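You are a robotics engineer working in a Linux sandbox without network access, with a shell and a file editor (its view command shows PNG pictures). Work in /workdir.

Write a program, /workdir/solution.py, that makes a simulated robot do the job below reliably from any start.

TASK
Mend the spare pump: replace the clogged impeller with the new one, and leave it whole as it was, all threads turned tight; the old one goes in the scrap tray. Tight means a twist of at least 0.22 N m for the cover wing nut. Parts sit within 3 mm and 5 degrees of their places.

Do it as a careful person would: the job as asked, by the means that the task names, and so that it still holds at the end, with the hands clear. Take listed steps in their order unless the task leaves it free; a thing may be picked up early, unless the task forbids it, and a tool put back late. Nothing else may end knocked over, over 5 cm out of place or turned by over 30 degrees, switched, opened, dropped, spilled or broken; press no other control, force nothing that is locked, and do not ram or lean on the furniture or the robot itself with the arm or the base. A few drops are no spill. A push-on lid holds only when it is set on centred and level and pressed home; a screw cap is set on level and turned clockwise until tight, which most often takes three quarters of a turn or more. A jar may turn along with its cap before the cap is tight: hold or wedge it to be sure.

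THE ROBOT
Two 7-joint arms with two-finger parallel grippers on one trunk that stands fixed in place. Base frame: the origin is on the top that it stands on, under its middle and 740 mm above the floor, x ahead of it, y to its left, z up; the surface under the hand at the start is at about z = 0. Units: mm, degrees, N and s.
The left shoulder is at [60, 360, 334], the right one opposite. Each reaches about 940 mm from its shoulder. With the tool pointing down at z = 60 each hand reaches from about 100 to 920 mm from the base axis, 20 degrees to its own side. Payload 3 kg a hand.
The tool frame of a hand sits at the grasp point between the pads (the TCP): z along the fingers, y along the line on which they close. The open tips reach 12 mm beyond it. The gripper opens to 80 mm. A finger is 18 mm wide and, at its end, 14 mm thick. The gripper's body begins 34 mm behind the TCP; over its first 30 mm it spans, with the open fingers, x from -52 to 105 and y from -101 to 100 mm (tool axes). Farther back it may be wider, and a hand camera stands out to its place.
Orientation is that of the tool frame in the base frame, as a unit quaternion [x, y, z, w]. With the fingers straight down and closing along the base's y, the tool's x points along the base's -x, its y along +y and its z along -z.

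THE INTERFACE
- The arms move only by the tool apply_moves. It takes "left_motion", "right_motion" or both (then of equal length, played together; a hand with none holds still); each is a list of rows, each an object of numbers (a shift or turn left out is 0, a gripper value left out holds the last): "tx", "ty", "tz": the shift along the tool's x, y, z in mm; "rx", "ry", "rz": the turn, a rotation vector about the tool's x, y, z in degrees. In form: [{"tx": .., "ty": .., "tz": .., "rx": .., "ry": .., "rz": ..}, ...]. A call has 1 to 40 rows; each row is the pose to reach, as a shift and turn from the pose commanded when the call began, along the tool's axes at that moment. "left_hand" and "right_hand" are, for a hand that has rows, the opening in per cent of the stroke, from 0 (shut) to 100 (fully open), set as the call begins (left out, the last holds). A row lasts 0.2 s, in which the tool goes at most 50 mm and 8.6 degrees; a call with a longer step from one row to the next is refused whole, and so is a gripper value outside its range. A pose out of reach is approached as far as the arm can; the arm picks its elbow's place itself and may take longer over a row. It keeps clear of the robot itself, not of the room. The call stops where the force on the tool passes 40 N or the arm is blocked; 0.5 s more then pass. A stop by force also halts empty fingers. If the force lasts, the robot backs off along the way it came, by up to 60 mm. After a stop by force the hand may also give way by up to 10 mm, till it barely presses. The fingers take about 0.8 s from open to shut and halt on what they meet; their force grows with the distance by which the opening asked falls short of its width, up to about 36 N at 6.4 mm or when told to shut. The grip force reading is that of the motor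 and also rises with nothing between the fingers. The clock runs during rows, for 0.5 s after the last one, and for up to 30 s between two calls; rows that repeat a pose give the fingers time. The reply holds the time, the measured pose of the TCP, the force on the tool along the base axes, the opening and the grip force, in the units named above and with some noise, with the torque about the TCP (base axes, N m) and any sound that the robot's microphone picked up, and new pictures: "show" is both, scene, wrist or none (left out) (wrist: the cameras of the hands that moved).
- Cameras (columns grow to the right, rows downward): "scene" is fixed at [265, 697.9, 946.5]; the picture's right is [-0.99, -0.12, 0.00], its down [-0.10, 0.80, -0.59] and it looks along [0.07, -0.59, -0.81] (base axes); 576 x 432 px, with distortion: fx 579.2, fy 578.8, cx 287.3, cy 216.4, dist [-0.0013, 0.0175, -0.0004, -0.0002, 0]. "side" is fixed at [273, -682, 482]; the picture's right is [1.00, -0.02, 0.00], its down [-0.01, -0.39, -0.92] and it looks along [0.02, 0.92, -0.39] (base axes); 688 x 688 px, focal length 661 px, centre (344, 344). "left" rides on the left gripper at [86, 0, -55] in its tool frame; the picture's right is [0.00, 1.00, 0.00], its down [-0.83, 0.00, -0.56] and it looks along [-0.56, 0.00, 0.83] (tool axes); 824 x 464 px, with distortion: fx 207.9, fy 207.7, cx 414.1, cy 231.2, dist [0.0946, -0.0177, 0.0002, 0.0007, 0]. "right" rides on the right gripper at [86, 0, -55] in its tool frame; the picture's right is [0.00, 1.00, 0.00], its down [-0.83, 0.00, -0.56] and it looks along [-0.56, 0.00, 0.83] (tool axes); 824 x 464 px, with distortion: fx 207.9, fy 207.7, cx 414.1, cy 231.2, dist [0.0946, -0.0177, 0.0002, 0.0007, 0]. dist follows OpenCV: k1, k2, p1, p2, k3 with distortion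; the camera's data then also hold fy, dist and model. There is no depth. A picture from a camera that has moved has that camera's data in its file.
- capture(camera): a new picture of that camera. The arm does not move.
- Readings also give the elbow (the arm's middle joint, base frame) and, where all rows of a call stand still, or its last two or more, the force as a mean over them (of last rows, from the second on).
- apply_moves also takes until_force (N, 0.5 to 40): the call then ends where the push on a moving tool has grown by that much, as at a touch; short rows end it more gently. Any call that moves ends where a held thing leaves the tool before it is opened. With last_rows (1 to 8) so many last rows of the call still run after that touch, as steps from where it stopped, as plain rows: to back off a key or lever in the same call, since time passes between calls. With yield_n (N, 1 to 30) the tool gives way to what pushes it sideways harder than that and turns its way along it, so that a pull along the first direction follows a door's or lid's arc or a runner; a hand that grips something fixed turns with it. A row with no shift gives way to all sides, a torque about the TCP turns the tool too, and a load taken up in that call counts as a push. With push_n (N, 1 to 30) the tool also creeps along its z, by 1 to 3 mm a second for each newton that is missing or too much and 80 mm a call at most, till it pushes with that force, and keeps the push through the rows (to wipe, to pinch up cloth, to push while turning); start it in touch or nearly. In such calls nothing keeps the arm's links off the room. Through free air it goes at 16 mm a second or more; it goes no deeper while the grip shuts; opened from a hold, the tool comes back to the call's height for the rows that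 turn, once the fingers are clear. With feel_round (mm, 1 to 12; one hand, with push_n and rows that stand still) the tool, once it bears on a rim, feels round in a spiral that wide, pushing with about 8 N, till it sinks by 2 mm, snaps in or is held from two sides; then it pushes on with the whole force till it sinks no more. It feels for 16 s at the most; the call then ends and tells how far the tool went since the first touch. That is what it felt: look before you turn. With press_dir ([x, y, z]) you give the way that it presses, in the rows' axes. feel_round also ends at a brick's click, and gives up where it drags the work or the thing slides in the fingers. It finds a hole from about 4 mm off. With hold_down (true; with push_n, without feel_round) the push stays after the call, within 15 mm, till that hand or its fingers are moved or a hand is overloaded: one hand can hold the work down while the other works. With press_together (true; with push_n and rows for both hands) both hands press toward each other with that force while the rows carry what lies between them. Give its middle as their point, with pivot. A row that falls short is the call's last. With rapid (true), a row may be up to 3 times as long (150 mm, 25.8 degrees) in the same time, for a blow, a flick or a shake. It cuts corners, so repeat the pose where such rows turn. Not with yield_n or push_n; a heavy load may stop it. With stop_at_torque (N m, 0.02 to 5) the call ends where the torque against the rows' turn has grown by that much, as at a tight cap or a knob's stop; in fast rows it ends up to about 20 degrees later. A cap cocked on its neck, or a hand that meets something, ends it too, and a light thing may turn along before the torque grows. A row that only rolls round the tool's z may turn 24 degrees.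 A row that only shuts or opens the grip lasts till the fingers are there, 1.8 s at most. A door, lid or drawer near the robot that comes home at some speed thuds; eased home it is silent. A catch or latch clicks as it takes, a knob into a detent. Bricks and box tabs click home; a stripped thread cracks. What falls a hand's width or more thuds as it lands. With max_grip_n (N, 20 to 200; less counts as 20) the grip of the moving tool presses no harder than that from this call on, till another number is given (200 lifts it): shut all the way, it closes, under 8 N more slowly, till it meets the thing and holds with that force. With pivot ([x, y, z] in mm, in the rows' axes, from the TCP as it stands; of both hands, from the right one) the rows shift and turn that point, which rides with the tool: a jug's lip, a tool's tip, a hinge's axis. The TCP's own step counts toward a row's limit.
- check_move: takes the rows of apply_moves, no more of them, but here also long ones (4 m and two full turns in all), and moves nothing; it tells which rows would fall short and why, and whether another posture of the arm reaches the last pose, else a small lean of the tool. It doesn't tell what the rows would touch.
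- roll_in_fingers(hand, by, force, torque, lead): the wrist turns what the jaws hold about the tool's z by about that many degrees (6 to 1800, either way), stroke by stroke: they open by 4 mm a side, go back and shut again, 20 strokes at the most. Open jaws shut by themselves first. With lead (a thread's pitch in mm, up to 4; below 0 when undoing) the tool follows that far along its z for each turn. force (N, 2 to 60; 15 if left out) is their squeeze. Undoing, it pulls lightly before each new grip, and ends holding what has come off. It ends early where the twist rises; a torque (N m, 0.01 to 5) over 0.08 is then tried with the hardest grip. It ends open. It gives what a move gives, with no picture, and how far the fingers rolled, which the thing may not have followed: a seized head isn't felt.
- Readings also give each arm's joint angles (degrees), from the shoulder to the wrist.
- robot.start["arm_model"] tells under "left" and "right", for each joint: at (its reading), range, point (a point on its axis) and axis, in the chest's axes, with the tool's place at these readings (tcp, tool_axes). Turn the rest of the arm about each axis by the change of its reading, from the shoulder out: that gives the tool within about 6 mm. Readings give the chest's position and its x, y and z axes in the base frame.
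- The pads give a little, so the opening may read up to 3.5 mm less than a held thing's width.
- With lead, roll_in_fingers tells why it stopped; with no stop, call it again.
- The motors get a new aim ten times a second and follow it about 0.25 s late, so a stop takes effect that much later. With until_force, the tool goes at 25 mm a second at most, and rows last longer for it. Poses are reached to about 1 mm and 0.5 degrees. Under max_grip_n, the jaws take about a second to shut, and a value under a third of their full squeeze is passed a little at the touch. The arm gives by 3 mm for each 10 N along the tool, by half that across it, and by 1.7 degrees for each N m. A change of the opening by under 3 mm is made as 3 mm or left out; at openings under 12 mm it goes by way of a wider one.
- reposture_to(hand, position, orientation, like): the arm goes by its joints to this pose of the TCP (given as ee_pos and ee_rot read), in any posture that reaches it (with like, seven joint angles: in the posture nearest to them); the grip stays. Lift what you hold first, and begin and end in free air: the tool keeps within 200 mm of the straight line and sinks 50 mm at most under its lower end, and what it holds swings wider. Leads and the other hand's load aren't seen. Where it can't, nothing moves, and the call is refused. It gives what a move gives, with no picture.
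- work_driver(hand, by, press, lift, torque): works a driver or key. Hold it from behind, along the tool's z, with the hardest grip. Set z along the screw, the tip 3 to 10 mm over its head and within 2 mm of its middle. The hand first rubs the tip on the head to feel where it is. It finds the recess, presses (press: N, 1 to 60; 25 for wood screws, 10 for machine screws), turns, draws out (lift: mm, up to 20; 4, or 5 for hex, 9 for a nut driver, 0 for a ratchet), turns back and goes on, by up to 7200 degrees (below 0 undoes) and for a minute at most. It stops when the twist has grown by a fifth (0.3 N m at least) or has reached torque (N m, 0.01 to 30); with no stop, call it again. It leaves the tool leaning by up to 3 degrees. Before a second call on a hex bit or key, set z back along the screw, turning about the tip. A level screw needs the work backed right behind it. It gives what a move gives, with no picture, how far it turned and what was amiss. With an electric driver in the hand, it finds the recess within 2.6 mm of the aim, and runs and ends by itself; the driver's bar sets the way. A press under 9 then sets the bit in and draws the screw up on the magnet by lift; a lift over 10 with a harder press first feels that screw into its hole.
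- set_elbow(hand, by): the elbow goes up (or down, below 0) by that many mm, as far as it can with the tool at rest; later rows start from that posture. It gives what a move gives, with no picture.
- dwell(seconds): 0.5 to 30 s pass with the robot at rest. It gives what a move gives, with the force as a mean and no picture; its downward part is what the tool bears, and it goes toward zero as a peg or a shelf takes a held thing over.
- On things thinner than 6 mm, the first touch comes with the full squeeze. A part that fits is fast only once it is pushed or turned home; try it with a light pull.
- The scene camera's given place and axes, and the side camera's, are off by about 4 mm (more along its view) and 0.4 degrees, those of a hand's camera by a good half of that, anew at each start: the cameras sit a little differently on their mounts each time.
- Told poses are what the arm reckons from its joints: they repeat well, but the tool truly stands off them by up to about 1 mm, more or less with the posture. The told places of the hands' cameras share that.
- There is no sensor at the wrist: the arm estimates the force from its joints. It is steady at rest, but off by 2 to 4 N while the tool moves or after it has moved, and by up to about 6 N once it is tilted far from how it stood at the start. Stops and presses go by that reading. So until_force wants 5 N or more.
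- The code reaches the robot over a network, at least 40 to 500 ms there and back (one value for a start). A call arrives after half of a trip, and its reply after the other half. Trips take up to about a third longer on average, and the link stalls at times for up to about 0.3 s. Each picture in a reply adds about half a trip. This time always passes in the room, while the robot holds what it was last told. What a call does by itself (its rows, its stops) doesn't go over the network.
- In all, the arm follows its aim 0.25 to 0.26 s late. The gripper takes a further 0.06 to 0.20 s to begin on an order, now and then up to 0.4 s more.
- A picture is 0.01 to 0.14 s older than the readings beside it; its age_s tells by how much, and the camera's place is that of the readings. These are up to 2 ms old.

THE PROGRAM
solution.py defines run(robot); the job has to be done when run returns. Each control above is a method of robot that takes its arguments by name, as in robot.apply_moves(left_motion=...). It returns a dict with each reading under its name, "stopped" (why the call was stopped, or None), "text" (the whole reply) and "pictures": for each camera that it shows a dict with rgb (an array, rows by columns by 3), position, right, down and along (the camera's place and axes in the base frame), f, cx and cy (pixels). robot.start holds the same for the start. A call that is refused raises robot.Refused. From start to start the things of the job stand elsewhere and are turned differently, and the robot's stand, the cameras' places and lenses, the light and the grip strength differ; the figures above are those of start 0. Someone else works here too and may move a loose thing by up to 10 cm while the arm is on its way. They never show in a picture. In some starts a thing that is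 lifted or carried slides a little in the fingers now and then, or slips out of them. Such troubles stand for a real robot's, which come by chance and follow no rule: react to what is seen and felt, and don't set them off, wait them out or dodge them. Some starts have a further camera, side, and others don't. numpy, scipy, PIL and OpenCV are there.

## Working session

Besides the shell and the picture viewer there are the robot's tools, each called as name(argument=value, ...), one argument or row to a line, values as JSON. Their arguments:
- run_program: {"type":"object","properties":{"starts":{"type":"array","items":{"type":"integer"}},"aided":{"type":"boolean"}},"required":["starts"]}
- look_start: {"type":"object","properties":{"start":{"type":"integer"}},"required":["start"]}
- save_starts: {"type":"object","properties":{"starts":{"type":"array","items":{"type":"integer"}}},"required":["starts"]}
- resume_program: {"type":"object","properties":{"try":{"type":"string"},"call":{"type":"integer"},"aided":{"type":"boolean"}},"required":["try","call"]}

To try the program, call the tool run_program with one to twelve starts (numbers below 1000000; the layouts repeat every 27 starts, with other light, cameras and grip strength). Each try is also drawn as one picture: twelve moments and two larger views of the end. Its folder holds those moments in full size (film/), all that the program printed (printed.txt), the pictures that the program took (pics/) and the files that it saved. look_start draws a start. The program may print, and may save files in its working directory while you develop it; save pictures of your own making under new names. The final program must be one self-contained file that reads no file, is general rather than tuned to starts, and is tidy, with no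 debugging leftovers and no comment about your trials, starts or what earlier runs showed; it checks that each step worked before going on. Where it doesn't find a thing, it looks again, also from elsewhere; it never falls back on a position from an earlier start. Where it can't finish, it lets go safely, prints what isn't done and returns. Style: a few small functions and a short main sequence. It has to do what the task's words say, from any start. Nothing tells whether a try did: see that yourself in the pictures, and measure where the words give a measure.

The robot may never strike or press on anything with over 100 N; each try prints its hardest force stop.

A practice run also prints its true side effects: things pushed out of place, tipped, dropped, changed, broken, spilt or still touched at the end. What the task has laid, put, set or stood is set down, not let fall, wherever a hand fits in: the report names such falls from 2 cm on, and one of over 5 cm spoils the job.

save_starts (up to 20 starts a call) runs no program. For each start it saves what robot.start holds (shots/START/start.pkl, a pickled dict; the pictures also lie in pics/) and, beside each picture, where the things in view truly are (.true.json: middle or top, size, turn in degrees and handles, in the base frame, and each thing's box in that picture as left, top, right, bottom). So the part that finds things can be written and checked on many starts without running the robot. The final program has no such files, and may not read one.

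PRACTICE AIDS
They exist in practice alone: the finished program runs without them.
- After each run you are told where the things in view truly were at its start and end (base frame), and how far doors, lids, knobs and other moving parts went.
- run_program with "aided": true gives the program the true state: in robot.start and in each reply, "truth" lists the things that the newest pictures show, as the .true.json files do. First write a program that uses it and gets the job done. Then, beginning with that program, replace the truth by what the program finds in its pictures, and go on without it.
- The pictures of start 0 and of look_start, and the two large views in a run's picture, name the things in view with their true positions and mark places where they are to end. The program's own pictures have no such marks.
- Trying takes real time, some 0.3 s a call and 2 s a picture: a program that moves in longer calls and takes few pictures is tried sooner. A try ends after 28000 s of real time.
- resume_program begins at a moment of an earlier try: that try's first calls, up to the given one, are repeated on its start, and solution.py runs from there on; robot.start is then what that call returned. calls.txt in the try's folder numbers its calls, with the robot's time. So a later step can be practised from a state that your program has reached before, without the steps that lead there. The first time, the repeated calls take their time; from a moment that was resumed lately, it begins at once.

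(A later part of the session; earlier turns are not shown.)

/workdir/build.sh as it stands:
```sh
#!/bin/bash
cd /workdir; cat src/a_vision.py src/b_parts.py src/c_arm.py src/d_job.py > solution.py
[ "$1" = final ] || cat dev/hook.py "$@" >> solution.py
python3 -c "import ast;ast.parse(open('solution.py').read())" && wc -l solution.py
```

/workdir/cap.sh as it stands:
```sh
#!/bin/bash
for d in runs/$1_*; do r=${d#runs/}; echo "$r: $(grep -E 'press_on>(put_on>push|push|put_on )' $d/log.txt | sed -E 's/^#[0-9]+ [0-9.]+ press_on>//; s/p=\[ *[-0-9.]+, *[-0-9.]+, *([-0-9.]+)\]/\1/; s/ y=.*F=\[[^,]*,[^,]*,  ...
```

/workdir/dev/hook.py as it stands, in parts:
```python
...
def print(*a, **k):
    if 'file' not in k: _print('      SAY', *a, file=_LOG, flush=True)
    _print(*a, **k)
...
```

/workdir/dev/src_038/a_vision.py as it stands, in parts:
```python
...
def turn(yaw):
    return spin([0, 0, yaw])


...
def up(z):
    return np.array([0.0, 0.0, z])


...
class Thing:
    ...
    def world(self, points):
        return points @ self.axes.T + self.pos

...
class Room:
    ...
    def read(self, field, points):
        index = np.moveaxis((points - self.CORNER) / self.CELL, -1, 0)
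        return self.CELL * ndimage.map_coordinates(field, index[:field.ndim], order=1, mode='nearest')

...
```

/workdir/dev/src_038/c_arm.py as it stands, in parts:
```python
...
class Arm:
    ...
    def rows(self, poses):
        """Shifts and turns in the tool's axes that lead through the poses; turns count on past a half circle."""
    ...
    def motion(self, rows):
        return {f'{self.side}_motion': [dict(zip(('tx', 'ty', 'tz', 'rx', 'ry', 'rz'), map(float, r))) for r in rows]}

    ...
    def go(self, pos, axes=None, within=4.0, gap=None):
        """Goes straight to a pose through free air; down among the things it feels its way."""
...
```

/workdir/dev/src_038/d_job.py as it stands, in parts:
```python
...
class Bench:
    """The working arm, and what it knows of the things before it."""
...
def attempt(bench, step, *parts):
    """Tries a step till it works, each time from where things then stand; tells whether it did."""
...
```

run_program(
  starts=[212,213,214,215,216,217,218,219,220,221,222,223],
)

```text
start 212: the program ran to its end; ended at 782 s after 457 calls; force stops 0; side effects: none; picture: runs/038_start212/film.png
truly, at the start (base frame, mm): new impeller middle [220.0, -8.0, 15.0], turned 93.0 degrees; pump cover middle [245.0, 150.0, 106.0], turned -90.0 degrees; cover wing nut middle [245.0, 218.0, 105.0], turned -90.0 degrees; cover wing nut middle [245.0, 82.0, 105.0], turned -90.0 degrees; scrap top [382.0, -114.0, 4.0], turned -102.0 degrees; pump leaflet middle [605.0, 57.0, 133.0], turned -82.0 degrees; scrap tray middle [382.0, -114.0, 14.0], turned -102.0 degrees
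truly, at the end (base frame, mm): new impeller middle [245.0, 149.0, 81.0], turned 90.0 degrees; pump cover middle [245.0, 150.0, 106.0], turned -90.0 degrees; shaft cap middle [245.0, 150.0, 105.0], turned -74.0 degrees; cover wing nut middle [245.0, 218.0, 105.0], turned 135.0 degrees; cover wing nut middle [245.0, 82.0, 105.0], turned -29.0 degrees; clogged impeller middle [381.0, -113.0, 19.0], turned -135.0 degrees; scrap top [382.0, -114.0, 4.0], turned -102.0 degrees; spare pump body middle [258.0, 149.0, 53.0], turned -90.0 degrees; scrap tray middle [382.0, -114.0, 14.0], turned -102.0 degrees; penlight middle [190.0, -210.0, 11.0], turned 1.0 degrees; pump leaflet middle [605.0, 57.0, 133.0], turned -82.0 degrees; grease tub middle [30.0, -170.0, 35.0], turned -86.0 degrees

start 213: the program ran to its end; ended at 869 s after 477 calls; force stops 0; side effects: none; picture: runs/038_start213/film.png
truly, at the start (base frame, mm): new impeller middle [112.0, 3.0, 15.0], turned -72.0 degrees; pump cover middle [245.0, 150.0, 106.0], turned -90.0 degrees; cover wing nut middle [245.0, 218.0, 105.0], turned -90.0 degrees; cover wing nut middle [245.0, 82.0, 105.0], turned -90.0 degrees; scrap top [441.0, -77.0, 4.0], turned -120.0 degrees; pump leaflet middle [505.0, 270.0, 133.0], turned -100.0 degrees; scrap tray middle [441.0, -77.0, 14.0], turned -120.0 degrees; spare pump body middle [258.0, 150.0, 53.0], turned -90.0 degrees
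truly, at the end (base frame, mm): new impeller middle [245.0, 150.0, 81.0], turned -151.0 degrees; pump cover middle [245.0, 150.0, 106.0], turned -90.0 degrees; shaft cap middle [245.0, 150.0, 105.0], turned -89.0 degrees; cover wing nut middle [245.0, 218.0, 105.0], turned 138.0 degrees; cover wing nut middle [245.0, 82.0, 105.0], turned -43.0 degrees; clogged impeller middle [442.0, -76.0, 19.0], turned -90.0 degrees; scrap top [441.0, -77.0, 4.0], turned -120.0 degrees; spare pump body middle [258.0, 150.0, 53.0], turned -90.0 degrees; pump leaflet middle [505.0, 270.0, 133.0], turned -100.0 degrees; scrap tray middle [441.0, -77.0, 14.0], turned -120.0 degrees; penlight middle [190.0, -210.0, 11.0], turned 1.0 degrees; grease tub middle [30.0, -170.0, 35.0], turned -86.0 degrees

start 214: the program ran to its end; ended at 925 s after 511 calls; force stops 0; side effects: none; picture: runs/038_start214/film.png
truly, at the start (base frame, mm): new impeller middle [239.0, -28.0, 15.0], turned -1.0 degrees; pump cover middle [295.0, -200.0, 106.0], turned -90.0 degrees; shaft cap middle [295.0, -200.0, 105.0], turned -90.0 degrees; cover wing nut middle [295.0, -132.0, 105.0], turned -90.0 degrees; cover wing nut middle [295.0, -268.0, 105.0], turned -90.0 degrees; scrap top [484.0, -371.0, 4.0], turned -88.0 degrees; pump leaflet middle [670.0, -173.0, 133.0], turned -88.0 degrees; spare pump body middle [309.0, -200.0, 53.0], turned -90.0 degrees; scrap tray middle [484.0, -371.0, 14.0], turned -88.0 degrees; penlight middle [240.0, -560.0, 11.0], turned 1.0 degrees
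truly, at the end (base frame, mm): new impeller middle [295.0, -200.0, 81.0], turned -30.0 degrees; pump cover middle [295.0, -200.0, 106.0], turned -90.0 degrees; cover wing nut middle [295.0, -132.0, 105.0], turned 128.0 degrees; cover wing nut middle [295.0, -268.0, 105.0], turned 133.0 degrees; clogged impeller middle [471.0, -349.0, 19.0], turned -15.0 degrees; scrap top [484.0, -371.0, 4.0], turned -88.0 degrees; spare pump body middle [309.0, -200.0, 53.0], turned -90.0 degrees; scrap tray middle [484.0, -371.0, 14.0], turned -88.0 degrees; penlight middle [240.0, -560.0, 11.0], turned 1.0 degrees; grease tub middle [80.0, -520.0, 35.0], turned -86.0 degrees; pump leaflet middle [670.0, -173.0, 133.0], turned -88.0 degrees

start 215: the program ran to its end; ended at 923 s after 482 calls; force stops 0; side effects: none; picture: runs/038_start215/film.png
truly, at the start (base frame, mm): new impeller middle [154.0, 6.0, 15.0], turned 111.0 degrees; pump cover middle [295.0, 150.0, 106.0], turned -90.0 degrees; cover wing nut middle [295.0, 218.0, 105.0], turned -90.0 degrees; cover wing nut middle [295.0, 82.0, 105.0], turned -90.0 degrees; scrap top [328.0, -53.0, 4.0], turned -109.0 degrees; pump leaflet middle [619.0, 269.0, 133.0], turned -93.0 degrees; scrap tray middle [328.0, -53.0, 14.0], turned -109.0 degrees
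truly, at the end (base frame, mm): new impeller middle [295.0, 150.0, 81.0], turned 30.0 degrees; pump cover middle [295.0, 151.0, 106.0], turned -90.0 degrees; shaft cap middle [295.0, 150.0, 105.0], turned -87.0 degrees; cover wing nut middle [295.0, 218.0, 105.0], turned 134.0 degrees; cover wing nut middle [295.0, 82.0, 105.0], turned -52.0 degrees; clogged impeller middle [328.0, -53.0, 19.0], turned -74.0 degrees; scrap top [328.0, -53.0, 4.0], turned -109.0 degrees; spare pump body middle [308.0, 150.0, 53.0], turned -90.0 degrees; scrap tray middle [328.0, -53.0, 14.0], turned -109.0 degrees; penlight middle [240.0, -210.0, 11.0], turned 1.0 degrees; grease tub middle [80.0, -170.0, 35.0], turned -86.0 degrees; pump leaflet middle [619.0, 269.0, 133.0], turned -93.0 degrees

start 216: the program ran to its end; ended at 1010 s after 476 calls; force stops 0; side effects: none; picture: runs/038_start216/film.png
truly, at the start (base frame, mm): new impeller middle [138.0, -53.0, 15.0], turned -27.0 degrees; pump cover middle [245.0, 150.0, 106.0], turned -90.0 degrees; shaft cap middle [245.0, 150.0, 105.0], turned -90.0 degrees; cover wing nut middle [245.0, 218.0, 105.0], turned -90.0 degrees; cover wing nut middle [245.0, 82.0, 105.0], turned -90.0 degrees; scrap top [307.0, -58.0, 4.0], turned -76.0 degrees; pump leaflet middle [567.0, 267.0, 133.0], turned -73.0 degrees; scrap tray middle [307.0, -58.0, 14.0], turned -76.0 degrees
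truly, at the end (base frame, mm): new impeller middle [245.0, 149.0, 81.0], turned -150.0 degrees; pump cover middle [245.0, 150.0, 106.0], turned -90.0 degrees; shaft cap middle [245.0, 149.0, 105.0], turned -91.0 degrees; cover wing nut middle [245.0, 217.0, 105.0], turned 123.0 degrees; cover wing nut middle [245.0, 81.0, 105.0], turned -49.0 degrees; clogged impeller middle [308.0, -57.0, 19.0], turned -90.0 degrees; scrap top [307.0, -58.0, 4.0], turned -76.0 degrees; spare pump body middle [258.0, 149.0, 53.0], turned -90.0 degrees; scrap tray middle [307.0, -58.0, 14.0], turned -76.0 degrees; penlight middle [190.0, -210.0, 11.0], turned 1.0 degrees; grease tub middle [30.0, -170.0, 35.0], turned -86.0 degrees; pump leaflet middle [567.0, 267.0, 133.0], turned -73.0 degrees

start 217: the program ran to its end; ended at 821 s after 476 calls; force stops 0; side effects: none; picture: runs/038_start217/film.png
truly, at the start (base frame, mm): new impeller middle [124.0, 36.0, 15.0], turned 54.0 degrees; pump cover middle [295.0, 200.0, 106.0], turned -90.0 degrees; shaft cap middle [295.0, 200.0, 105.0], turned -90.0 degrees; cover wing nut middle [295.0, 268.0, 105.0], turned -90.0 degrees; cover wing nut middle [295.0, 132.0, 105.0], turned -90.0 degrees; scrap top [438.0, -15.0, 4.0], turned -92.0 degrees; pump leaflet middle [622.0, 198.0, 133.0], turned -91.0 degrees; scrap tray middle [438.0, -15.0, 14.0], turned -92.0 degrees
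truly, at the end (base frame, mm): new impeller middle [295.0, 200.0, 81.0], turned -30.0 degrees; pump cover middle [295.0, 200.0, 106.0], turned -90.0 degrees; shaft cap middle [295.0, 200.0, 105.0], turned -95.0 degrees; cover wing nut middle [295.0, 268.0, 105.0], turned -52.0 degrees; cover wing nut middle [295.0, 132.0, 105.0], turned -47.0 degrees; clogged impeller middle [440.0, -15.0, 19.0], turned -135.0 degrees; scrap top [438.0, -15.0, 4.0], turned -92.0 degrees; spare pump body middle [308.0, 200.0, 53.0], turned -90.0 degrees; scrap tray middle [438.0, -15.0, 14.0], turned -92.0 degrees; pump leaflet middle [622.0, 198.0, 133.0], turned -91.0 degrees; penlight middle [240.0, -160.0, 11.0], turned 1.0 degrees; grease tub middle [80.0, -120.0, 35.0], turned -86.0 degrees

start 218: the program ran to its end; ended at 903 s after 489 calls; force stops 0; side effects: none; picture: runs/038_start218/film.png
truly, at the start (base frame, mm): new impeller middle [139.0, -84.0, 15.0], turned -174.0 degrees; pump cover middle [195.0, 150.0, 106.0], turned -90.0 degrees; shaft cap middle [195.0, 150.0, 105.0], turned -90.0 degrees; cover wing nut middle [195.0, 218.0, 105.0], turned -90.0 degrees; cover wing nut middle [195.0, 82.0, 105.0], turned -90.0 degrees; scrap top [260.0, -103.0, 4.0], turned -92.0 degrees; pump leaflet middle [522.0, 96.0, 133.0], turned -98.0 degrees
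truly, at the end (base frame, mm): new impeller middle [195.0, 150.0, 81.0], turned -91.0 degrees; pump cover middle [195.0, 150.0, 106.0], turned -90.0 degrees; shaft cap middle [195.0, 150.0, 105.0], turned -82.0 degrees; cover wing nut middle [195.0, 218.0, 105.0], turned 137.0 degrees; cover wing nut middle [195.0, 82.0, 105.0], turned -42.0 degrees; clogged impeller middle [259.0, -102.0, 19.0], turned -120.0 degrees; scrap top [260.0, -103.0, 4.0], turned -92.0 degrees; spare pump body middle [208.0, 150.0, 53.0], turned -90.0 degrees; scrap tray middle [260.0, -103.0, 14.0], turned -92.0 degrees; pump leaflet middle [522.0, 96.0, 133.0], turned -98.0 degrees; penlight middle [140.0, -210.0, 11.0], turned 1.0 degrees; grease tub middle [-20.0, -170.0, 35.0], turned -86.0 degrees
Trouble: the fingers don't get round the new impeller

start 219: the program ran to its end; ended at 791 s after 447 calls; force stops 0; side effects: none; picture: runs/038_start219/film.png
truly, at the start (base frame, mm): new impeller middle [223.0, -61.0, 15.0], turned -81.0 degrees; pump cover middle [295.0, 150.0, 106.0], turned -90.0 degrees; shaft cap middle [295.0, 150.0, 105.0], turned -90.0 degrees; cover wing nut middle [295.0, 218.0, 105.0], turned -90.0 degrees; cover wing nut middle [295.0, 82.0, 105.0], turned -90.0 degrees; scrap top [427.0, -68.0, 4.0], turned -85.0 degrees; pump leaflet middle [648.0, 115.0, 133.0], turned -84.0 degrees; scrap tray middle [427.0, -68.0, 14.0], turned -85.0 degrees
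truly, at the end (base frame, mm): new impeller middle [296.0, 148.0, 81.0], turned -91.0 degrees; pump cover middle [296.0, 148.0, 106.0], turned -91.0 degrees; shaft cap middle [296.0, 148.0, 105.0], turned -60.0 degrees; cover wing nut middle [297.0, 216.0, 105.0], turned 129.0 degrees; cover wing nut middle [294.0, 80.0, 105.0], turned -48.0 degrees; clogged impeller middle [429.0, -68.0, 19.0], turned -158.0 degrees; scrap top [427.0, -68.0, 4.0], turned -85.0 degrees; spare pump body middle [309.0, 148.0, 53.0], turned -91.0 degrees; scrap tray middle [427.0, -68.0, 14.0], turned -85.0 degrees; pump leaflet middle [648.0, 115.0, 133.0], turned -84.0 degrees; penlight middle [240.0, -210.0, 11.0], turned 1.0 degrees; grease tub middle [80.0, -170.0, 35.0], turned -86.0 degrees

start 220: the program ran to its end; ended at 969 s after 487 calls; force stops 0; side effects: none; picture: runs/038_start220/film.png
truly, at the start (base frame, mm): new impeller middle [218.0, 48.0, 15.0], turned -136.0 degrees; pump cover middle [245.0, 200.0, 106.0], turned -90.0 degrees; shaft cap middle [245.0, 200.0, 105.0], turned -90.0 degrees; cover wing nut middle [245.0, 268.0, 105.0], turned -90.0 degrees; cover wing nut middle [245.0, 132.0, 105.0], turned -90.0 degrees; scrap top [345.0, -30.0, 4.0], turned -90.0 degrees; pump leaflet middle [577.0, 207.0, 133.0], turned -75.0 degrees; scrap tray middle [345.0, -30.0, 14.0], turned -90.0 degrees; spare pump body middle [258.0, 200.0, 53.0], turned -90.0 degrees
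truly, at the end (base frame, mm): new impeller middle [244.0, 200.0, 81.0], turned -150.0 degrees; pump cover middle [245.0, 201.0, 106.0], turned -90.0 degrees; shaft cap middle [245.0, 200.0, 105.0], turned -103.0 degrees; cover wing nut middle [245.0, 268.0, 105.0], turned 126.0 degrees; cover wing nut middle [245.0, 132.0, 105.0], turned -48.0 degrees; clogged impeller middle [344.0, -30.0, 19.0], turned -120.0 degrees; scrap top [345.0, -30.0, 4.0], turned -90.0 degrees; spare pump body middle [258.0, 200.0, 53.0], turned -90.0 degrees; scrap tray middle [345.0, -30.0, 14.0], turned -90.0 degrees; pump leaflet middle [577.0, 207.0, 133.0], turned -75.0 degrees; penlight middle [190.0, -160.0, 11.0], turned 1.0 degrees; grease tub middle [30.0, -120.0, 35.0], turned -86.0 degrees

start 221: the program ran to its end; ended at 711 s after 373 calls; force stops 0; side effects: none; picture: runs/038_start221/film.png
truly, at the start (base frame, mm): new impeller middle [239.0, 53.0, 15.0], turned 13.0 degrees; pump cover middle [295.0, 200.0, 106.0], turned -90.0 degrees; shaft cap middle [295.0, 200.0, 105.0], turned -90.0 degrees; cover wing nut middle [295.0, 268.0, 105.0], turned -90.0 degrees; cover wing nut middle [295.0, 132.0, 105.0], turned -90.0 degrees; scrap top [409.0, -72.0, 4.0], turned -106.0 degrees; pump leaflet middle [532.0, 278.0, 133.0], turned -94.0 degrees; scrap tray middle [409.0, -72.0, 14.0], turned -106.0 degrees
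truly, at the end (base frame, mm): new impeller middle [294.0, 200.0, 81.0], turned -31.0 degrees; pump cover middle [294.0, 199.0, 106.0], turned -90.0 degrees; shaft cap middle [295.0, 200.0, 105.0], turned -80.0 degrees; cover wing nut middle [281.0, -41.0, 11.0], turned -60.0 degrees; cover wing nut middle [220.0, -41.0, 11.0], turned -117.0 degrees; clogged impeller middle [410.0, -70.0, 19.0], turned -95.0 degrees; scrap top [409.0, -72.0, 4.0], turned -106.0 degrees; spare pump body middle [308.0, 200.0, 53.0], turned -90.0 degrees; pump leaflet middle [532.0, 278.0, 133.0], turned -94.0 degrees; scrap tray middle [409.0, -72.0, 14.0], turned -106.0 degrees
Trouble: the fingers don't get round the new impeller
Trouble: the pump can't be made out from here
Trouble: the pump can't be made out from here
Trouble: the pump can't be made out from here
Trouble: the pump can't be made out from here
Trouble: the pump can't be made out from here
Trouble: the pump can't be made out from here
Trouble: the pump can't be made out from here
Trouble: the pump can't be made out from here
Not done: mount cover
Not done: screw on wing nut
Not done: screw on wing nut
Not done: tighten wing nut
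Not done: tighten wing nut

start 222: the program ran to its end; ended at 852 s after 457 calls; force stops 0; side effects: none; picture: runs/038_start222/film.png
truly, at the start (base frame, mm): new impeller middle [248.0, 4.0, 15.0], turned -107.0 degrees; pump cover middle [295.0, 200.0, 106.0], turned -90.0 degrees; cover wing nut middle [295.0, 268.0, 105.0], turned -90.0 degrees; cover wing nut middle [295.0, 132.0, 105.0], turned -90.0 degrees; scrap top [472.0, -35.0, 4.0], turned -76.0 degrees; pump leaflet middle [579.0, 325.0, 133.0], turned -92.0 degrees; scrap tray middle [472.0, -35.0, 14.0], turned -76.0 degrees; spare pump body middle [308.0, 200.0, 53.0], turned -90.0 degrees
truly, at the end (base frame, mm): new impeller middle [295.0, 200.0, 81.0], turned -90.0 degrees; pump cover middle [295.0, 201.0, 106.0], turned -90.0 degrees; shaft cap middle [295.0, 200.0, 105.0], turned -78.0 degrees; cover wing nut middle [295.0, 268.0, 105.0], turned 128.0 degrees; cover wing nut middle [295.0, 132.0, 105.0], turned -46.0 degrees; clogged impeller middle [473.0, -34.0, 19.0], turned -90.0 degrees; scrap top [472.0, -35.0, 4.0], turned -76.0 degrees; spare pump body middle [308.0, 200.0, 53.0], turned -90.0 degrees; scrap tray middle [472.0, -35.0, 14.0], turned -76.0 degrees; pump leaflet middle [579.0, 325.0, 133.0], turned -92.0 degrees; penlight middle [240.0, -160.0, 11.0], turned 1.0 degrees; grease tub middle [80.0, -120.0, 35.0], turned -86.0 degrees

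start 223: the program ran to its end; ended at 717 s after 542 calls; force stops 0; side effects: none; picture: runs/038_start223/film.png
truly, at the start (base frame, mm): new impeller middle [119.0, -11.0, 15.0], turned -34.0 degrees; pump cover middle [195.0, 200.0, 106.0], turned -90.0 degrees; shaft cap middle [195.0, 200.0, 105.0], turned -90.0 degrees; cover wing nut middle [195.0, 268.0, 105.0], turned -90.0 degrees; cover wing nut middle [195.0, 132.0, 105.0], turned -90.0 degrees; clogged impeller middle [195.0, 200.0, 81.0], turned -90.0 degrees; scrap top [272.0, 9.0, 4.0], turned -96.0 degrees; pump leaflet middle [557.0, 267.0, 133.0], turned -79.0 degrees
truly, at the end (base frame, mm): new impeller middle [195.0, 201.0, 81.0], turned -150.0 degrees; pump cover middle [195.0, 201.0, 106.0], turned -90.0 degrees; shaft cap middle [195.0, 200.0, 105.0], turned -58.0 degrees; cover wing nut middle [195.0, 268.0, 112.0], turned -75.0 degrees; cover wing nut middle [381.0, -139.0, 11.0], turned -91.0 degrees; clogged impeller middle [273.0, 10.0, 19.0], turned -90.0 degrees; scrap top [272.0, 10.0, 4.0], turned -96.0 degrees; spare pump body middle [208.0, 200.0, 53.0], turned -90.0 degrees; scrap tray middle [272.0, 10.0, 14.0], turned -96.0 degrees; pump leaflet middle [557.0, 267.0, 133.0], turned -79.0 degrees
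Trouble: the right arm can't reach [170. 268. 152.]
Trouble: the right arm can't reach [170. 268. 152.]
Trouble: the right arm can't reach [170. 268. 152.]
Trouble: the right arm can't reach [170. 268. 152.]
Trouble: the right arm can't reach [170. 268. 152.]
Trouble: the right arm can't reach [170. 268. 152.]
Trouble: the right arm can't reach [170. 268. 152.]
Trouble: the right arm can't reach [170. 268. 152.]
Not done: screw on wing nut
Not done: screw on wing nut
Not done: tighten wing nut
Not done: tighten wing nut
```

```bash
cd /workdir && ls runs/038_start221/pics | grep png | tail -32 | tr '\n' ' '; tail -70 runs/038_start221/calls.txt | cut -c1-130 | head -30; echo; tail -130 runs/038_start223/calls.txt | cut -c1-150 | head -45; cat vt.py
```

```text
268_right.png 273_right.png 276_right.png 279_right.png 286_right.png 295_right.png 300_right.png 305_right.png 308_right.png 318_right.png 327_right.png 333_right.png 339_right.png 342_right.png 345_right.png 352_right.png 360_right.png 364_right.png 368_right.png 371_right.png 375_right.png 378_right.png 382_right.png 385_right.png 390_right.png 393_right.png 397_right.png 400_right.png 404_right.png 407_right.png 412_right.png 415_right.png 304 582.9 s apply_moves
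305 584.0 s apply_moves
306 585.7 s apply_moves
307 588.4 s apply_moves
308 591.4 s apply_moves
309 599.0 s apply_moves
310 599.8 s apply_moves
311 601.7 s apply_moves
312 602.7 s apply_moves
313 606.2 s apply_moves
314 623.6 s apply_moves
315 625.2 s apply_moves
316 626.0 s apply_moves
317 626.8 s apply_moves
318 627.6 s apply_moves
319 629.7 s check_move
320 630.9 s apply_moves
321 631.7 s apply_moves
322 632.8 s apply_moves
323 632.9 s check_move
324 637.7 s apply_moves
325 638.6 s apply_moves
326 640.7 s check_move
327 641.9 s apply_moves
328 642.7 s apply_moves
329 643.8 s apply_moves
330 643.9 s check_move
331 648.7 s apply_moves
332 649.5 s apply_moves
333 651.4 s check_move

413 639.3 s check_move
414 639.4 s check_move
415 639.5 s check_move
416 639.6 s check_move
417 639.7 s check_move
418 640.5 s apply_moves
419 641.5 s apply_moves
420 643.7 s apply_moves
421 644.5 s apply_moves
422 645.3 s apply_moves
423 646.1 s apply_moves
424 647.0 s apply_moves
425 647.8 s apply_moves
426 647.9 s check_move
427 648.0 s check_move
428 648.1 s check_move
429 648.2 s check_move
430 648.3 s check_move
431 648.4 s check_move
432 648.5 s check_move
433 650.8 s apply_moves
434 651.6 s apply_moves
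435 652.9 s check_move
436 653.0 s check_move
437 653.1 s check_move
438 653.2 s check_move
439 653.3 s check_move
440 653.4 s check_move
441 654.2 s apply_moves
442 655.0 s apply_moves
443 657.5 s apply_moves
444 658.4 s apply_moves
445 659.2 s apply_moves
446 660.0 s apply_moves
447 660.8 s apply_moves
448 661.6 s apply_moves
449 661.8 s check_move
450 661.9 s check_move
451 662.0 s check_move
452 662.1 s check_move
453 662.2 s check_move
454 662.3 s check_move
455 662.4 s check_move
456 664.3 s apply_moves
457 665.1 s apply_moves
from tools import *
import time
exec(open('/workdir/src/a_vision.py').read()); exec(open('/workdir/src/b_parts.py').read())
np.set_printoptions(suppress=True, precision=2, linewidth=200)
FLIP = np.diag([-1., 1, -1])
def view(f, cam, gap=80):
    p = pk(f); return View(p, cam, Thing(fingers(p.get('gap', gap)) + PALM, p['ee_pos'], Rotation.from_quat(p['ee_rot']).as_matrix() @ FLIP))
def tr(v, name): return [t for t in v.picture['truth'] if t['name'] == name]
def overlay(v, things, k=4, box=None, pad=15, gain=1.4, size=None):
    pts = []
    for t in things:
        p, w = t.edges(v, [o for o in things if o is not t]); pts.append(v.project(t.world(p)))
    pts = np.vstack(pts)
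    if box is None: box = np.r_[np.maximum(pts.min(0) - pad, 0), np.minimum(pts.max(0) + pad, [824, 464])].astype(int)
    if size: k = size / max(box[2] - box[0], box[3] - box[1])
    im = crop(v.picture, tuple(box), k, False, gain)
    for u in (pts - box[:2] + 0.5) * k - 0.5: cv2.circle(im, tuple(np.round(u * 16).astype(int)), 20, (255, 0, 255), -1, cv2.LINE_AA, 4)
    return im[::-1, ::-1].copy()
def views(run):
    d=run if run.startswith('runs') else 'runs/'+run
    out={}; cams={}
    files=sorted(glob.glob(d+'/pics/*.png')); V=pk(d+'/views.pkl')
    files=[f for f in files if not os.path.basename(f).startswith('000_')]
    assert len(files)==len(V),(len(files),len(V))
    return {v['n']:dict(v,file=f) for f,v in zip(files,V)}
def mk(v, mount=None):
    cam=Camera(); cam.mount=v['mount'] if mount is None else mount; cam.wood=v['wood']
    p=dict(v['meta'],rgb=cv2.cvtColor(cv2.imread(v['file']),cv2.COLOR_BGR2RGB),truth=v['truth'])
    return View(p,cam,Thing(fingers(v['gap'])+PALM,v['ee_pos'],Rotation.from_quat(v['ee_rot']).as_matrix()@FLIP))
```

```bash
cd /workdir && python3 - <<'E'
import cv2, numpy as np
f=lambda n: cv2.imread(f'runs/038_start221/pics/{n}_right.png')
a=np.vstack([np.hstack([f(345),f(352)]),np.hstack([f(360),f(364)])])
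cv2.imwrite('v/a.png',a)
E
cat runs/038_start221/pics/360_right.json | head -c 700
```

```text
{"position": [294.1, 116.7, 220.7], "right": [-1.0, 0.0019, 0.0012], "down": [0.0022, 0.8285, 0.5599], "along": [0.0001, 0.5599, -0.8285], "f": 207.9, "cx": 414.1, "cy": 231.2, "fy": 207.7, "dist": [0.0946, -0.0177, 0.0002, 0.0007, 0], "model": "radial", "age_s": 0.051}
```

View /workdir/v/a.png

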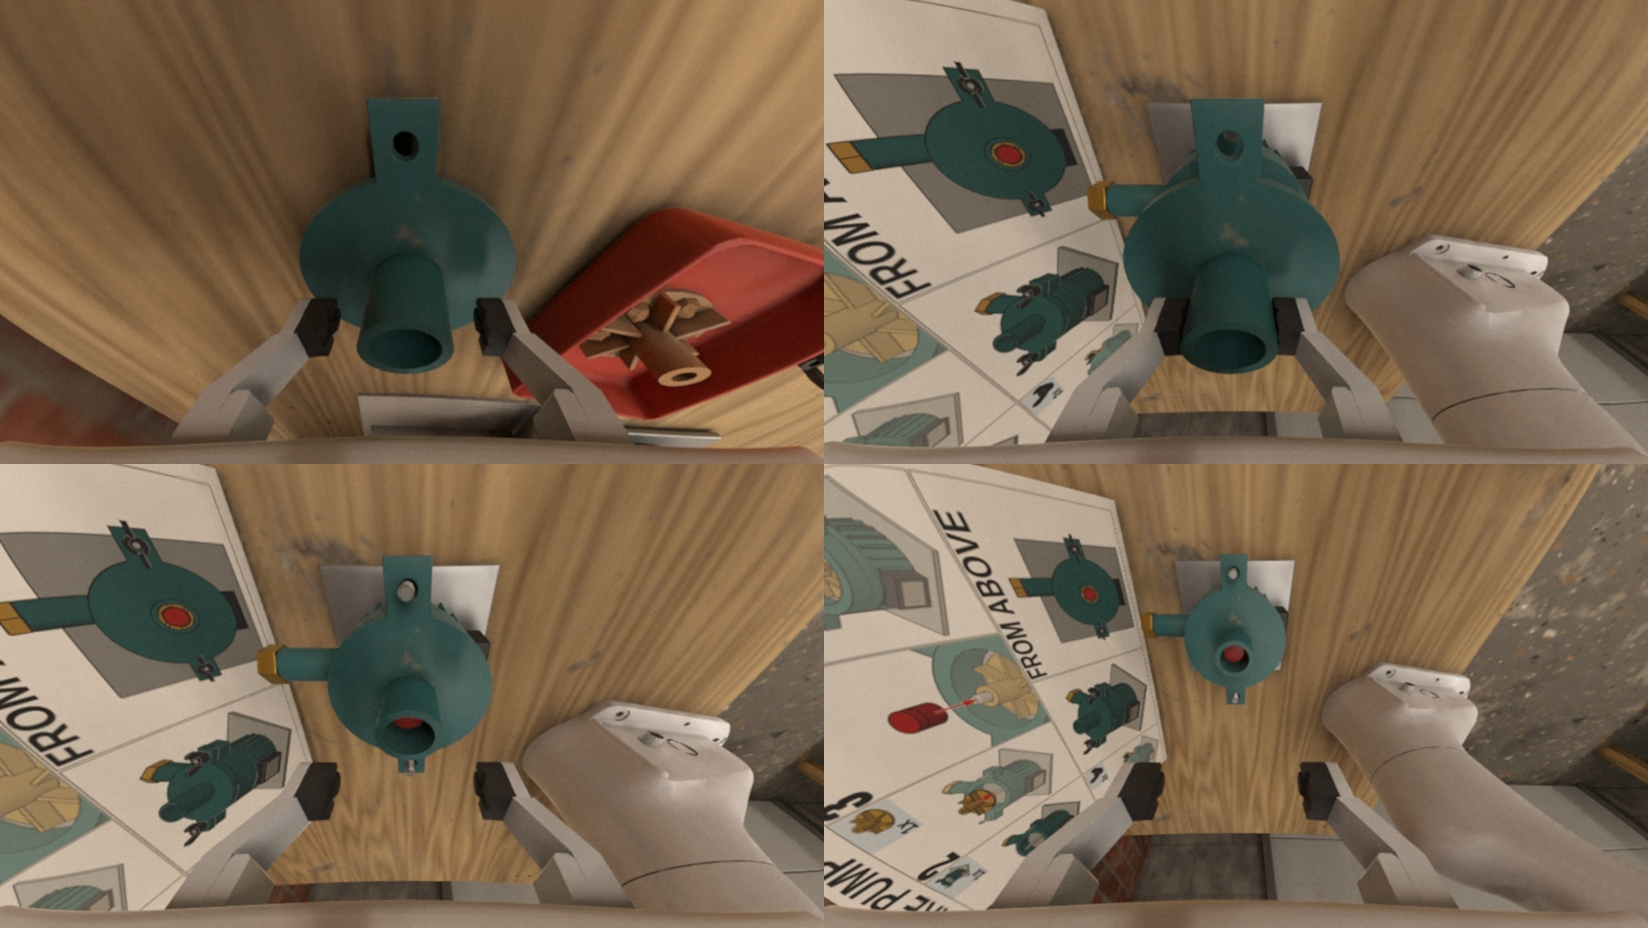

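```bash
cd /workdir && ./build.sh
```

```text
1317 solution.py
```

run_program(
  starts=[221,223],
  aided=true,
)

```text
start 221: the program ran to its end; ended at 421 s after 412 calls; force stops 0; side effects: none; picture: runs/039_start221/film.png
truly, at the start (base frame, mm): new impeller middle [239.0, 53.0, 15.0], turned 13.0 degrees; pump cover middle [295.0, 200.0, 106.0], turned -90.0 degrees; shaft cap middle [295.0, 200.0, 105.0], turned -90.0 degrees; cover wing nut middle [295.0, 268.0, 105.0], turned -90.0 degrees; cover wing nut middle [295.0, 132.0, 105.0], turned -90.0 degrees; scrap top [409.0, -72.0, 4.0], turned -106.0 degrees; pump leaflet middle [532.0, 278.0, 133.0], turned -94.0 degrees; scrap tray middle [409.0, -72.0, 14.0], turned -106.0 degrees
truly, at the end (base frame, mm): new impeller middle [239.0, 53.0, 15.0], turned 13.0 degrees; pump cover middle [295.0, 200.0, 106.0], turned -90.0 degrees; shaft cap middle [295.0, 200.0, 105.0], turned -90.0 degrees; cover wing nut middle [280.0, -41.0, 11.0], turned 112.0 degrees; cover wing nut middle [199.0, -21.0, 11.0], turned -90.0 degrees; scrap top [409.0, -72.0, 4.0], turned -106.0 degrees; spare pump body middle [308.0, 200.0, 53.0], turned -90.0 degrees; pump leaflet middle [532.0, 278.0, 133.0], turned -94.0 degrees; scrap tray middle [409.0, -72.0, 14.0], turned -106.0 degrees
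Trouble: the pump can't be made out from here
Trouble: the pump can't be made out from here
Trouble: the pump can't be made out from here
Trouble: the pump can't be made out from here
Trouble: the pump can't be made out from here
Trouble: the pump can't be made out from here
Trouble: the pump can't be made out from here
Trouble: the pump can't be made out from here
Not done: remove cover
Not done: remove shaft cap
Not done: scrap clogged impeller
Not done: mount new impeller
Not done: press on shaft cap
Not done: mount cover
Not done: screw on wing nut
Not done: screw on wing nut
Not done: tighten wing nut
Not done: tighten wing nut

start 223: the program ran to its end; ended at 867 s after 935 calls; force stops 0; side effects: none; picture: runs/039_start223/film.png
truly, at the start (base frame, mm): new impeller middle [119.0, -11.0, 15.0], turned -34.0 degrees; pump cover middle [195.0, 200.0, 106.0], turned -90.0 degrees; shaft cap middle [195.0, 200.0, 105.0], turned -90.0 degrees; cover wing nut middle [195.0, 268.0, 105.0], turned -90.0 degrees; cover wing nut middle [195.0, 132.0, 105.0], turned -90.0 degrees; clogged impeller middle [195.0, 200.0, 81.0], turned -90.0 degrees; scrap top [272.0, 9.0, 4.0], turned -96.0 degrees; pump leaflet middle [557.0, 267.0, 133.0], turned -79.0 degrees
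truly, at the end (base frame, mm): new impeller middle [194.0, 200.0, 81.0], turned 150.0 degrees; pump cover middle [195.0, 200.0, 106.0], turned -90.0 degrees; shaft cap middle [195.0, 200.0, 105.0], turned -61.0 degrees; cover wing nut middle [195.0, 268.0, 105.0], turned 4.0 degrees; cover wing nut middle [195.0, 132.0, 105.0], turned -9.0 degrees; clogged impeller middle [272.0, 11.0, 19.0], turned -90.0 degrees; scrap top [272.0, 10.0, 4.0], turned -96.0 degrees; spare pump body middle [208.0, 200.0, 53.0], turned -90.0 degrees; scrap tray middle [272.0, 10.0, 14.0], turned -96.0 degrees; pump leaflet middle [557.0, 267.0, 133.0], turned -79.0 degrees
Trouble: the right arm can't get at the place
Trouble: the right arm can't get at the place
Trouble: the right arm can't get at the place
Trouble: the right arm can't get at the place
Trouble: the right arm can't get at the place
Trouble: the right arm can't get at the place
Trouble: the right arm can't get at the place
Trouble: the right arm can't get at the place
Not done: tighten wing nut
Not done: tighten wing nut
```

```bash
cd /workdir && grep -E "FIT|CAL" runs/039_start221/log.txt | sed -E 's/ +/ /g' | cut -c1-110 | awk '{print $2,$3,$4,$5,$6}' | tr '\n' ';' | cut -c1-2500; echo; echo; n=$(grep -n "SAY" runs/039_start223/log.txt | head -1 | cut -d: -f1); sed -n "$((n-28)),$((n+2))p" runs/039_start223/log.txt | sed -E "s/ t=0\.[0-9]//; s/\(right hand\)|\(left hand\)//; s/stopped in row/row/; s/, /,/g; s/ +/ /g; s/; the commanded.*//" | cut -c1-190; grep -c check runs/039_start223/log.txt
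```

```text
pump q=0.78 n=20 at [298.4;q=0.86 [3.73, -1.39, 4.11, -0.21,;new impeller q=0.76 n=7 at;pump q=0.94 n=0 at [295.;wing nut q=0.77 n=40 at;wing nut q=0.81 n=0 at;wing nut q=0.82 n=0 at;pump q=0.91 n=0 at [295.1;wing nut q=0.78 n=40 at;pump q=0.90 n=0 at [295.;wing nut q=0.86 n=40 at;wing nut q=0.88 n=0 at;wing nut q=0.85 n=0 at;wing nut q=0.74 n=0 at;wing nut q=0.78 POOR n=126;wing nut q=0.83 n=0 at;pump q=0.72 POOR n=0 at;pump q=0.72 n=21 at [295.2;wing nut q=0.80 n=40 at;wing nut q=0.80 n=0 at;wing nut q=0.79 n=0 at;pump q=0.75 POOR n=0 at;pump q=0.74 n=21 at [295.3;wing nut q=0.78 n=40 at;pump q=0.74 POOR n=0 at;pump q=0.74 n=21 at [295.1;wing nut q=0.91 n=40 at;wing nut q=0.85 n=0 at;wing nut q=0.77 n=0 at;pump q=0.79 n=0 at [295.1;wing nut q=0.87 n=40 at;pump q=0.76 n=0 at [295.2;wing nut q=0.86 n=40 at;wing nut q=0.86 n=0 at;wing nut q=0.75 n=0 at;wing nut q=0.77 n=0 at;wing nut q=0.79 POOR n=126;wing nut q=0.85 n=0 at;pump q=0.55 POOR n=0 at;pump q=0.52 POOR n=21 at;pump q=0.86 n=0 at [295.2;pump q=0.50 POOR n=0 at;pump q=0.50 POOR n=21 at;pump q=0.85 n=0 at [295.;pump q=0.52 POOR n=0 at;pump q=0.52 POOR n=21 at;pump q=0.84 n=0 at [295.1;pump q=0.51 POOR n=0 at;pump q=0.51 POOR n=21 at;pump q=0.87 n=0 at [294.9;pump q=0.49 POOR n=0 at;pump q=0.49 POOR n=21 at;pump q=0.84 n=0 at [295.1;pump q=0.47 POOR n=0 at;pump q=0.47 POOR n=21 at;pump q=0.83 n=0 at [295.1;pump q=0.49 POOR n=0 at;pump q=0.50 POOR n=21 at;pump q=0.87 n=0 at [295.;pump q=0.50 POOR n=0 at;pump q=0.50 POOR n=21 at;pump q=0.85 n=0 at [294.8;


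#414 761.6 screw_on>crank>push p=[171.0,150.6,126.3] y=89.9 F=[-1.3,-0.2,0.8] Mz=0.07 gap=0.0 
#415 779.8 screw_on>crank p=[215.8,109.5,122.3] y=89.8 F=[1.9,-0.1,-1.2] Mz=-0.04 gap=0.0 
#416 798.0 screw_on>crank p=[175.9,152.6,119.1] y=90.0 F=[-1.2,-0.3,-0.1] Mz=-0.02 gap=0.0 
#417 804.8 screw_on>crank p=[165.9,123.5,119.2] y=89.5 F=[-2.9,-1.2,0.5] Mz=0.09 gap=0.0 ['row 13 : TOUCH']
#418 805.8 screw_on>crank>go p=[168.4,117.3,117.9] y=90.0 F=[-0.9,1.7,-0.2] Mz=0.0 gap=0.0 
#419 806.7 screw_on>crank>go p=[168.2,117.5,146.2] y=90.0 F=[0.0,-0.5,-1.5] Mz=0.09 gap=0.0 
#421 807.9 watch_pump>travel>go p=[167.9,117.3,180.3] y=89.6 F=[-1.2,0.0,-0.6] Mz=-0.13 gap=0.0 
#422 809.3 watch_pump>travel>go p=[195.3,130.2,179.9] y=90.2 F=[-1.9,-0.6,0.3] Mz=0.05 gap=28.1 
#423 811.3 watch_pump>travel>go p=[194.3,131.2,149.4] y=90.1 F=[-0.1,0.4,0.5] Mz=-0.09 gap=28.1 
#424 812.2 watch_pump>look>look p=[194.4,131.2,149.5] y=90.1 F=[-0.1,0.7,0.6] Mz=-0.09 gap=28.1 
 FIT pump q=0.73 POOR n=0 at [195.4 198.7 0. ] yaw=-0.6 tilt=0.0 err=[ 0.4 -1.3 0. ] eyaw=-1 tilt=0
 FIT pump q=0.72 n=21 at [195.4 198.9 0. ] yaw=-0.5 tilt=0.0 err=[ 0.4 -1.1 0. ] eyaw=-1 tilt=0
 FIT wing nut q=0.76 n=40 at [194.9 131. 94.3] yaw=171.1 tilt=0.0 err=[-0.1 -1. 0.3] eyaw=0 tilt=0
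 check 3: the arm would meet the other arm; short by 25.0 mm and 0.0 degrees
#427 815.9 watch_pump>travel>go p=[194.8,131.0,180.1] y=90.1 F=[-0.3,0.8,-1.6] Mz=0.07 gap=28.1 
#428 817.5 watch_pump>travel>go p=[196.5,267.4,180.3] y=107.8 F=[-0.7,-0.1,0.5] Mz=-0.11 gap=28.1 
#429 819.4 watch_pump>travel>go p=[195.7,266.6,149.7] y=108.2 F=[-1.1,0.6,1.7] Mz=-0.04 gap=28.1 
#430 820.3 watch_pump>look>look p=[195.8,266.5,149.8] y=108.2 F=[-1.0,0.7,1.7] Mz=-0.04 gap=28.1 
 FIT pump q=0.79 n=0 at [195. 199.3 0. ] yaw=-0.9 tilt=0.0 err=[-0. -0.7 0. ] eyaw=-1 tilt=0
 FIT wing nut q=0.76 n=40 at [195.3 267.2 93.7] yaw=-176.9 tilt=0.0 err=[ 0.3 -0.8 -0.3] eyaw=-1 tilt=0
 check 5: the arm would meet the robot's body; short by 0.0 mm and 5.0 degre
 check 2: the arm would meet the other arm; short by 8.0 mm and 29.0 degrees
 check 3: the arm would meet the robot's body; short by 6.0 mm and 0.0 degre
 check 2: the arm would meet the other arm; short by 7.0 mm and 21.0 degrees
 check 5: the arm would meet the robot's body; short by 0.0 mm and 13.0 degr
 check 3: the arm would meet the robot's body; short by 12.0 mm and 0.0 degr
 check 1: the arm would meet the other arm; short by 4.0 mm and 13.0 degrees
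 check 5: the arm would meet the robot's body; short by 0.0 mm and 21.0 degr
 SAY Trouble: the right arm can't get at the place
#439 823.0 regroup>go p=[195.4,267.0,179.8] y=108.2 F=[-1.2,0.2,-0.3] Mz=-0.14 gap=28.1 
 check 3: the arm would meet the other arm; short by 25.0 mm and 0.0 degrees
83
```

```bash
cd /workdir && ls runs/039_start223/film; grep -n "check" runs/039_start223/log.txt | sed -E 's/ +/ /g' | cut -c1-90 | head -24; sed -n 1,12p runs/039_start223/log.txt | cut -c1-200; python3 - <<'E'
import cv2,glob
f=sorted(glob.glob('runs/039_start223/film/*.png'))
im=cv2.imread(f[-1]); print(im.shape); cv2.imwrite('v/a.png',im)
E
```

```text
00_0s.png
01_28s.png
02_63s.png
03_96s.png
04_143s.png
05_200s.png
06_266s.png
07_369s.png
08_459s.png
09_569s.png
10_798s.png
11_867s.png
25: check 3: the arm would meet the other arm; short by 31.0 mm and 0.0 degrees
26: check 3: the arm would meet the robot's body; short by 16.0 mm and 0.0 degr
32: check 2: the arm would meet the robot's body; short by 12.0 mm and 0.0 degr
33: check 2: the arm would meet the robot's body; short by 12.0 mm and 0.0 degr
34: check 2: the arm would meet the robot's body; short by 12.0 mm and 0.0 degr
52: check 4: the arm would meet the other arm; short by 28.0 mm and 0.0 degrees
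66: check 3: the arm would meet the other arm; short by 28.0 mm and 0.0 degrees
78: check 3: the arm would meet the other arm; short by 26.0 mm and 0.0 degrees
413: check 5: the arm would meet the robot's body; short by 0.0 mm and 11.0 degr
428: check 3: the arm would meet the other arm; short by 26.0 mm and 0.0 degrees
440: check 3: the arm would meet the other arm; short by 26.0 mm and 0.0 degrees
494: check 3: the arm would meet the other arm; short by 25.0 mm and 0.0 degrees
501: check 5: the arm would meet the robot's body; short by 0.0 mm and 5.0 degre
502: check 2: the arm would meet the other arm; short by 8.0 mm and 29.0 degrees
503: check 3: the arm would meet the robot's body; short by 6.0 mm and 0.0 degre
504: check 2: the arm would meet the other arm; short by 7.0 mm and 21.0 degrees
505: check 5: the arm would meet the robot's body; short by 0.0 mm and 13.0 degr
506: check 3: the arm would meet the robot's body; short by 12.0 mm and 0.0 degr
507: check 1: the arm would meet the other arm; short by 4.0 mm and 13.0 degrees
508: check 5: the arm would meet the robot's body; short by 0.0 mm and 21.0 degr
511: check 3: the arm would meet the other arm; short by 25.0 mm and 0.0 degrees
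516: check 5: the arm would meet the robot's body; short by 0.0 mm and 4.0 degre
517: check 2: the arm would meet the other arm; short by 8.0 mm and 28.0 degrees
518: check 3: the arm would meet the robot's body; short by 8.0 mm and 0.0 degre
#1 0.8 choose_arm>go p=[379.7, 535.7, 400.2] y=0.0 t=0.0 F=[0.5, -0.4, 1.1] Mz=0.11 gap=79.9 
#2 1.7 choose_arm>go p=[518.6, 84.5, 399.5] y=0.0 t=0.0 F=[-0.1, -0.7, 0.8] Mz=-0.12 gap=79.9 
#3 4.9 choose_arm>go p=[299.7, -229.9, 399.8] y=90.3 t=0.5 F=[0.1, 0.0, -0.3] Mz=-0.16 gap=79.9 
#4 8.0 choose_arm>go p=[299.1, 229.3, 399.5] y=-90.0 t=0.2 F=[1.2, -0.4, 0.9] Mz=-0.07 gap=79.9 
#5 8.9 choose_arm>look p=[298.9, 230.2, 399.5] y=-90.0 t=0.2 F=[1.1, 0.4, 0.1] Mz=-0.1 gap=79.9 
#6 9.9 choose_arm>look p=[299.7, -229.8, 399.8] y=89.8 t=0.2 F=[-0.2, -0.2, -0.8] Mz=-0.06 gap=79.9 
#7 16.0 choose_arm>stow>reposture p=[-341.3, 933.9, 271.7] y=125.0 t=0.1 F=[-0.3, -0.9, 1.7] Mz=0.13 gap=79.9 
#9 19.3 inspect>travel>go p=[201.4, 203.2, 299.9] y=90.3 t=0.3 F=[-0.6, -1.6, -0.1] Mz=-0.07 gap=79.9 
#10 20.3 inspect>look>look p=[201.6, 201.9, 299.9] y=90.3 t=0.4 F=[-0.5, -1.5, -0.1] Mz=-0.11 gap=79.9 
      FIT pump q=0.92 n=20 at [195.8 198.9   0. ] yaw=-0.2 tilt=0.0 err=[ 0.8 -1.1  0. ] eyaw=-0 tilt=0
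#12 22.8 measure_pump>go p=[195.9, 198.9, 300.3] y=89.8 t=0.3 F=[0.3, -1.4, -0.6] Mz=-0.25 gap=79.9 
#13 23.8 measure_pump>look>look p=[196.1, 199.2, 300.4] y=89.8 t=0.3 F=[0.7, -1.0, -0.6] Mz=-0.16 gap=79.9 
(400, 640, 3)
```

View /workdir/v/a.png

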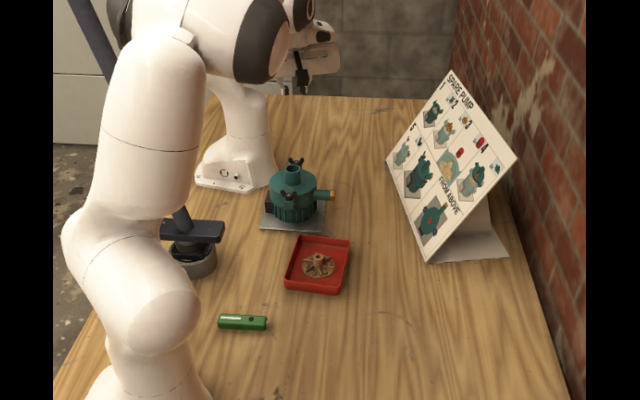

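```bash
cd /workdir && cat > dev/e16.py <<'E'

import re
def _run(robot):
    bench = Bench(robot)
    attempt(bench, choose_arm); attempt(bench, measure_pump)
    arm, nut = bench.arm, bench.nuts[0]
    c = bench.pump.world(nut.seat)
    for yaw in range(80, 200, 12):
        try: arm.go(c + up(100), turn(yaw))
        except Trouble as t: print(yaw, t); continue
        out = []
        for z in (13.5, 24, 60):
            row = []
            for a in (None, 90, 120, 150, 180, 210, 240, 270):
                if z == 13.5 and a is not None: continue
                p0 = c + up(z); p1 = p0 + (0 if a is None else 50 * turn(a)[:, 0])
                t = robot.r.check_move(**arm.motion(arm.rows([(p0, turn(yaw)), (p1, turn(yaw))])))['text']
                m = re.findall(r'would meet the (\w+)[^;]*; short by ([\d.]+) mm', t)
                row.append('  ok' if 'every row' in t else f'{m[-1][0][0]}{(0 if a is None else 50) - float(m[-1][1]):3.0f}' if m else ' ???')
            out.append(' '.join(row))
        print(yaw, ' | '.join(out), arm.read('elbow'))
E
./build.sh dev/e16.py
```

```text
1338 solution.py
```

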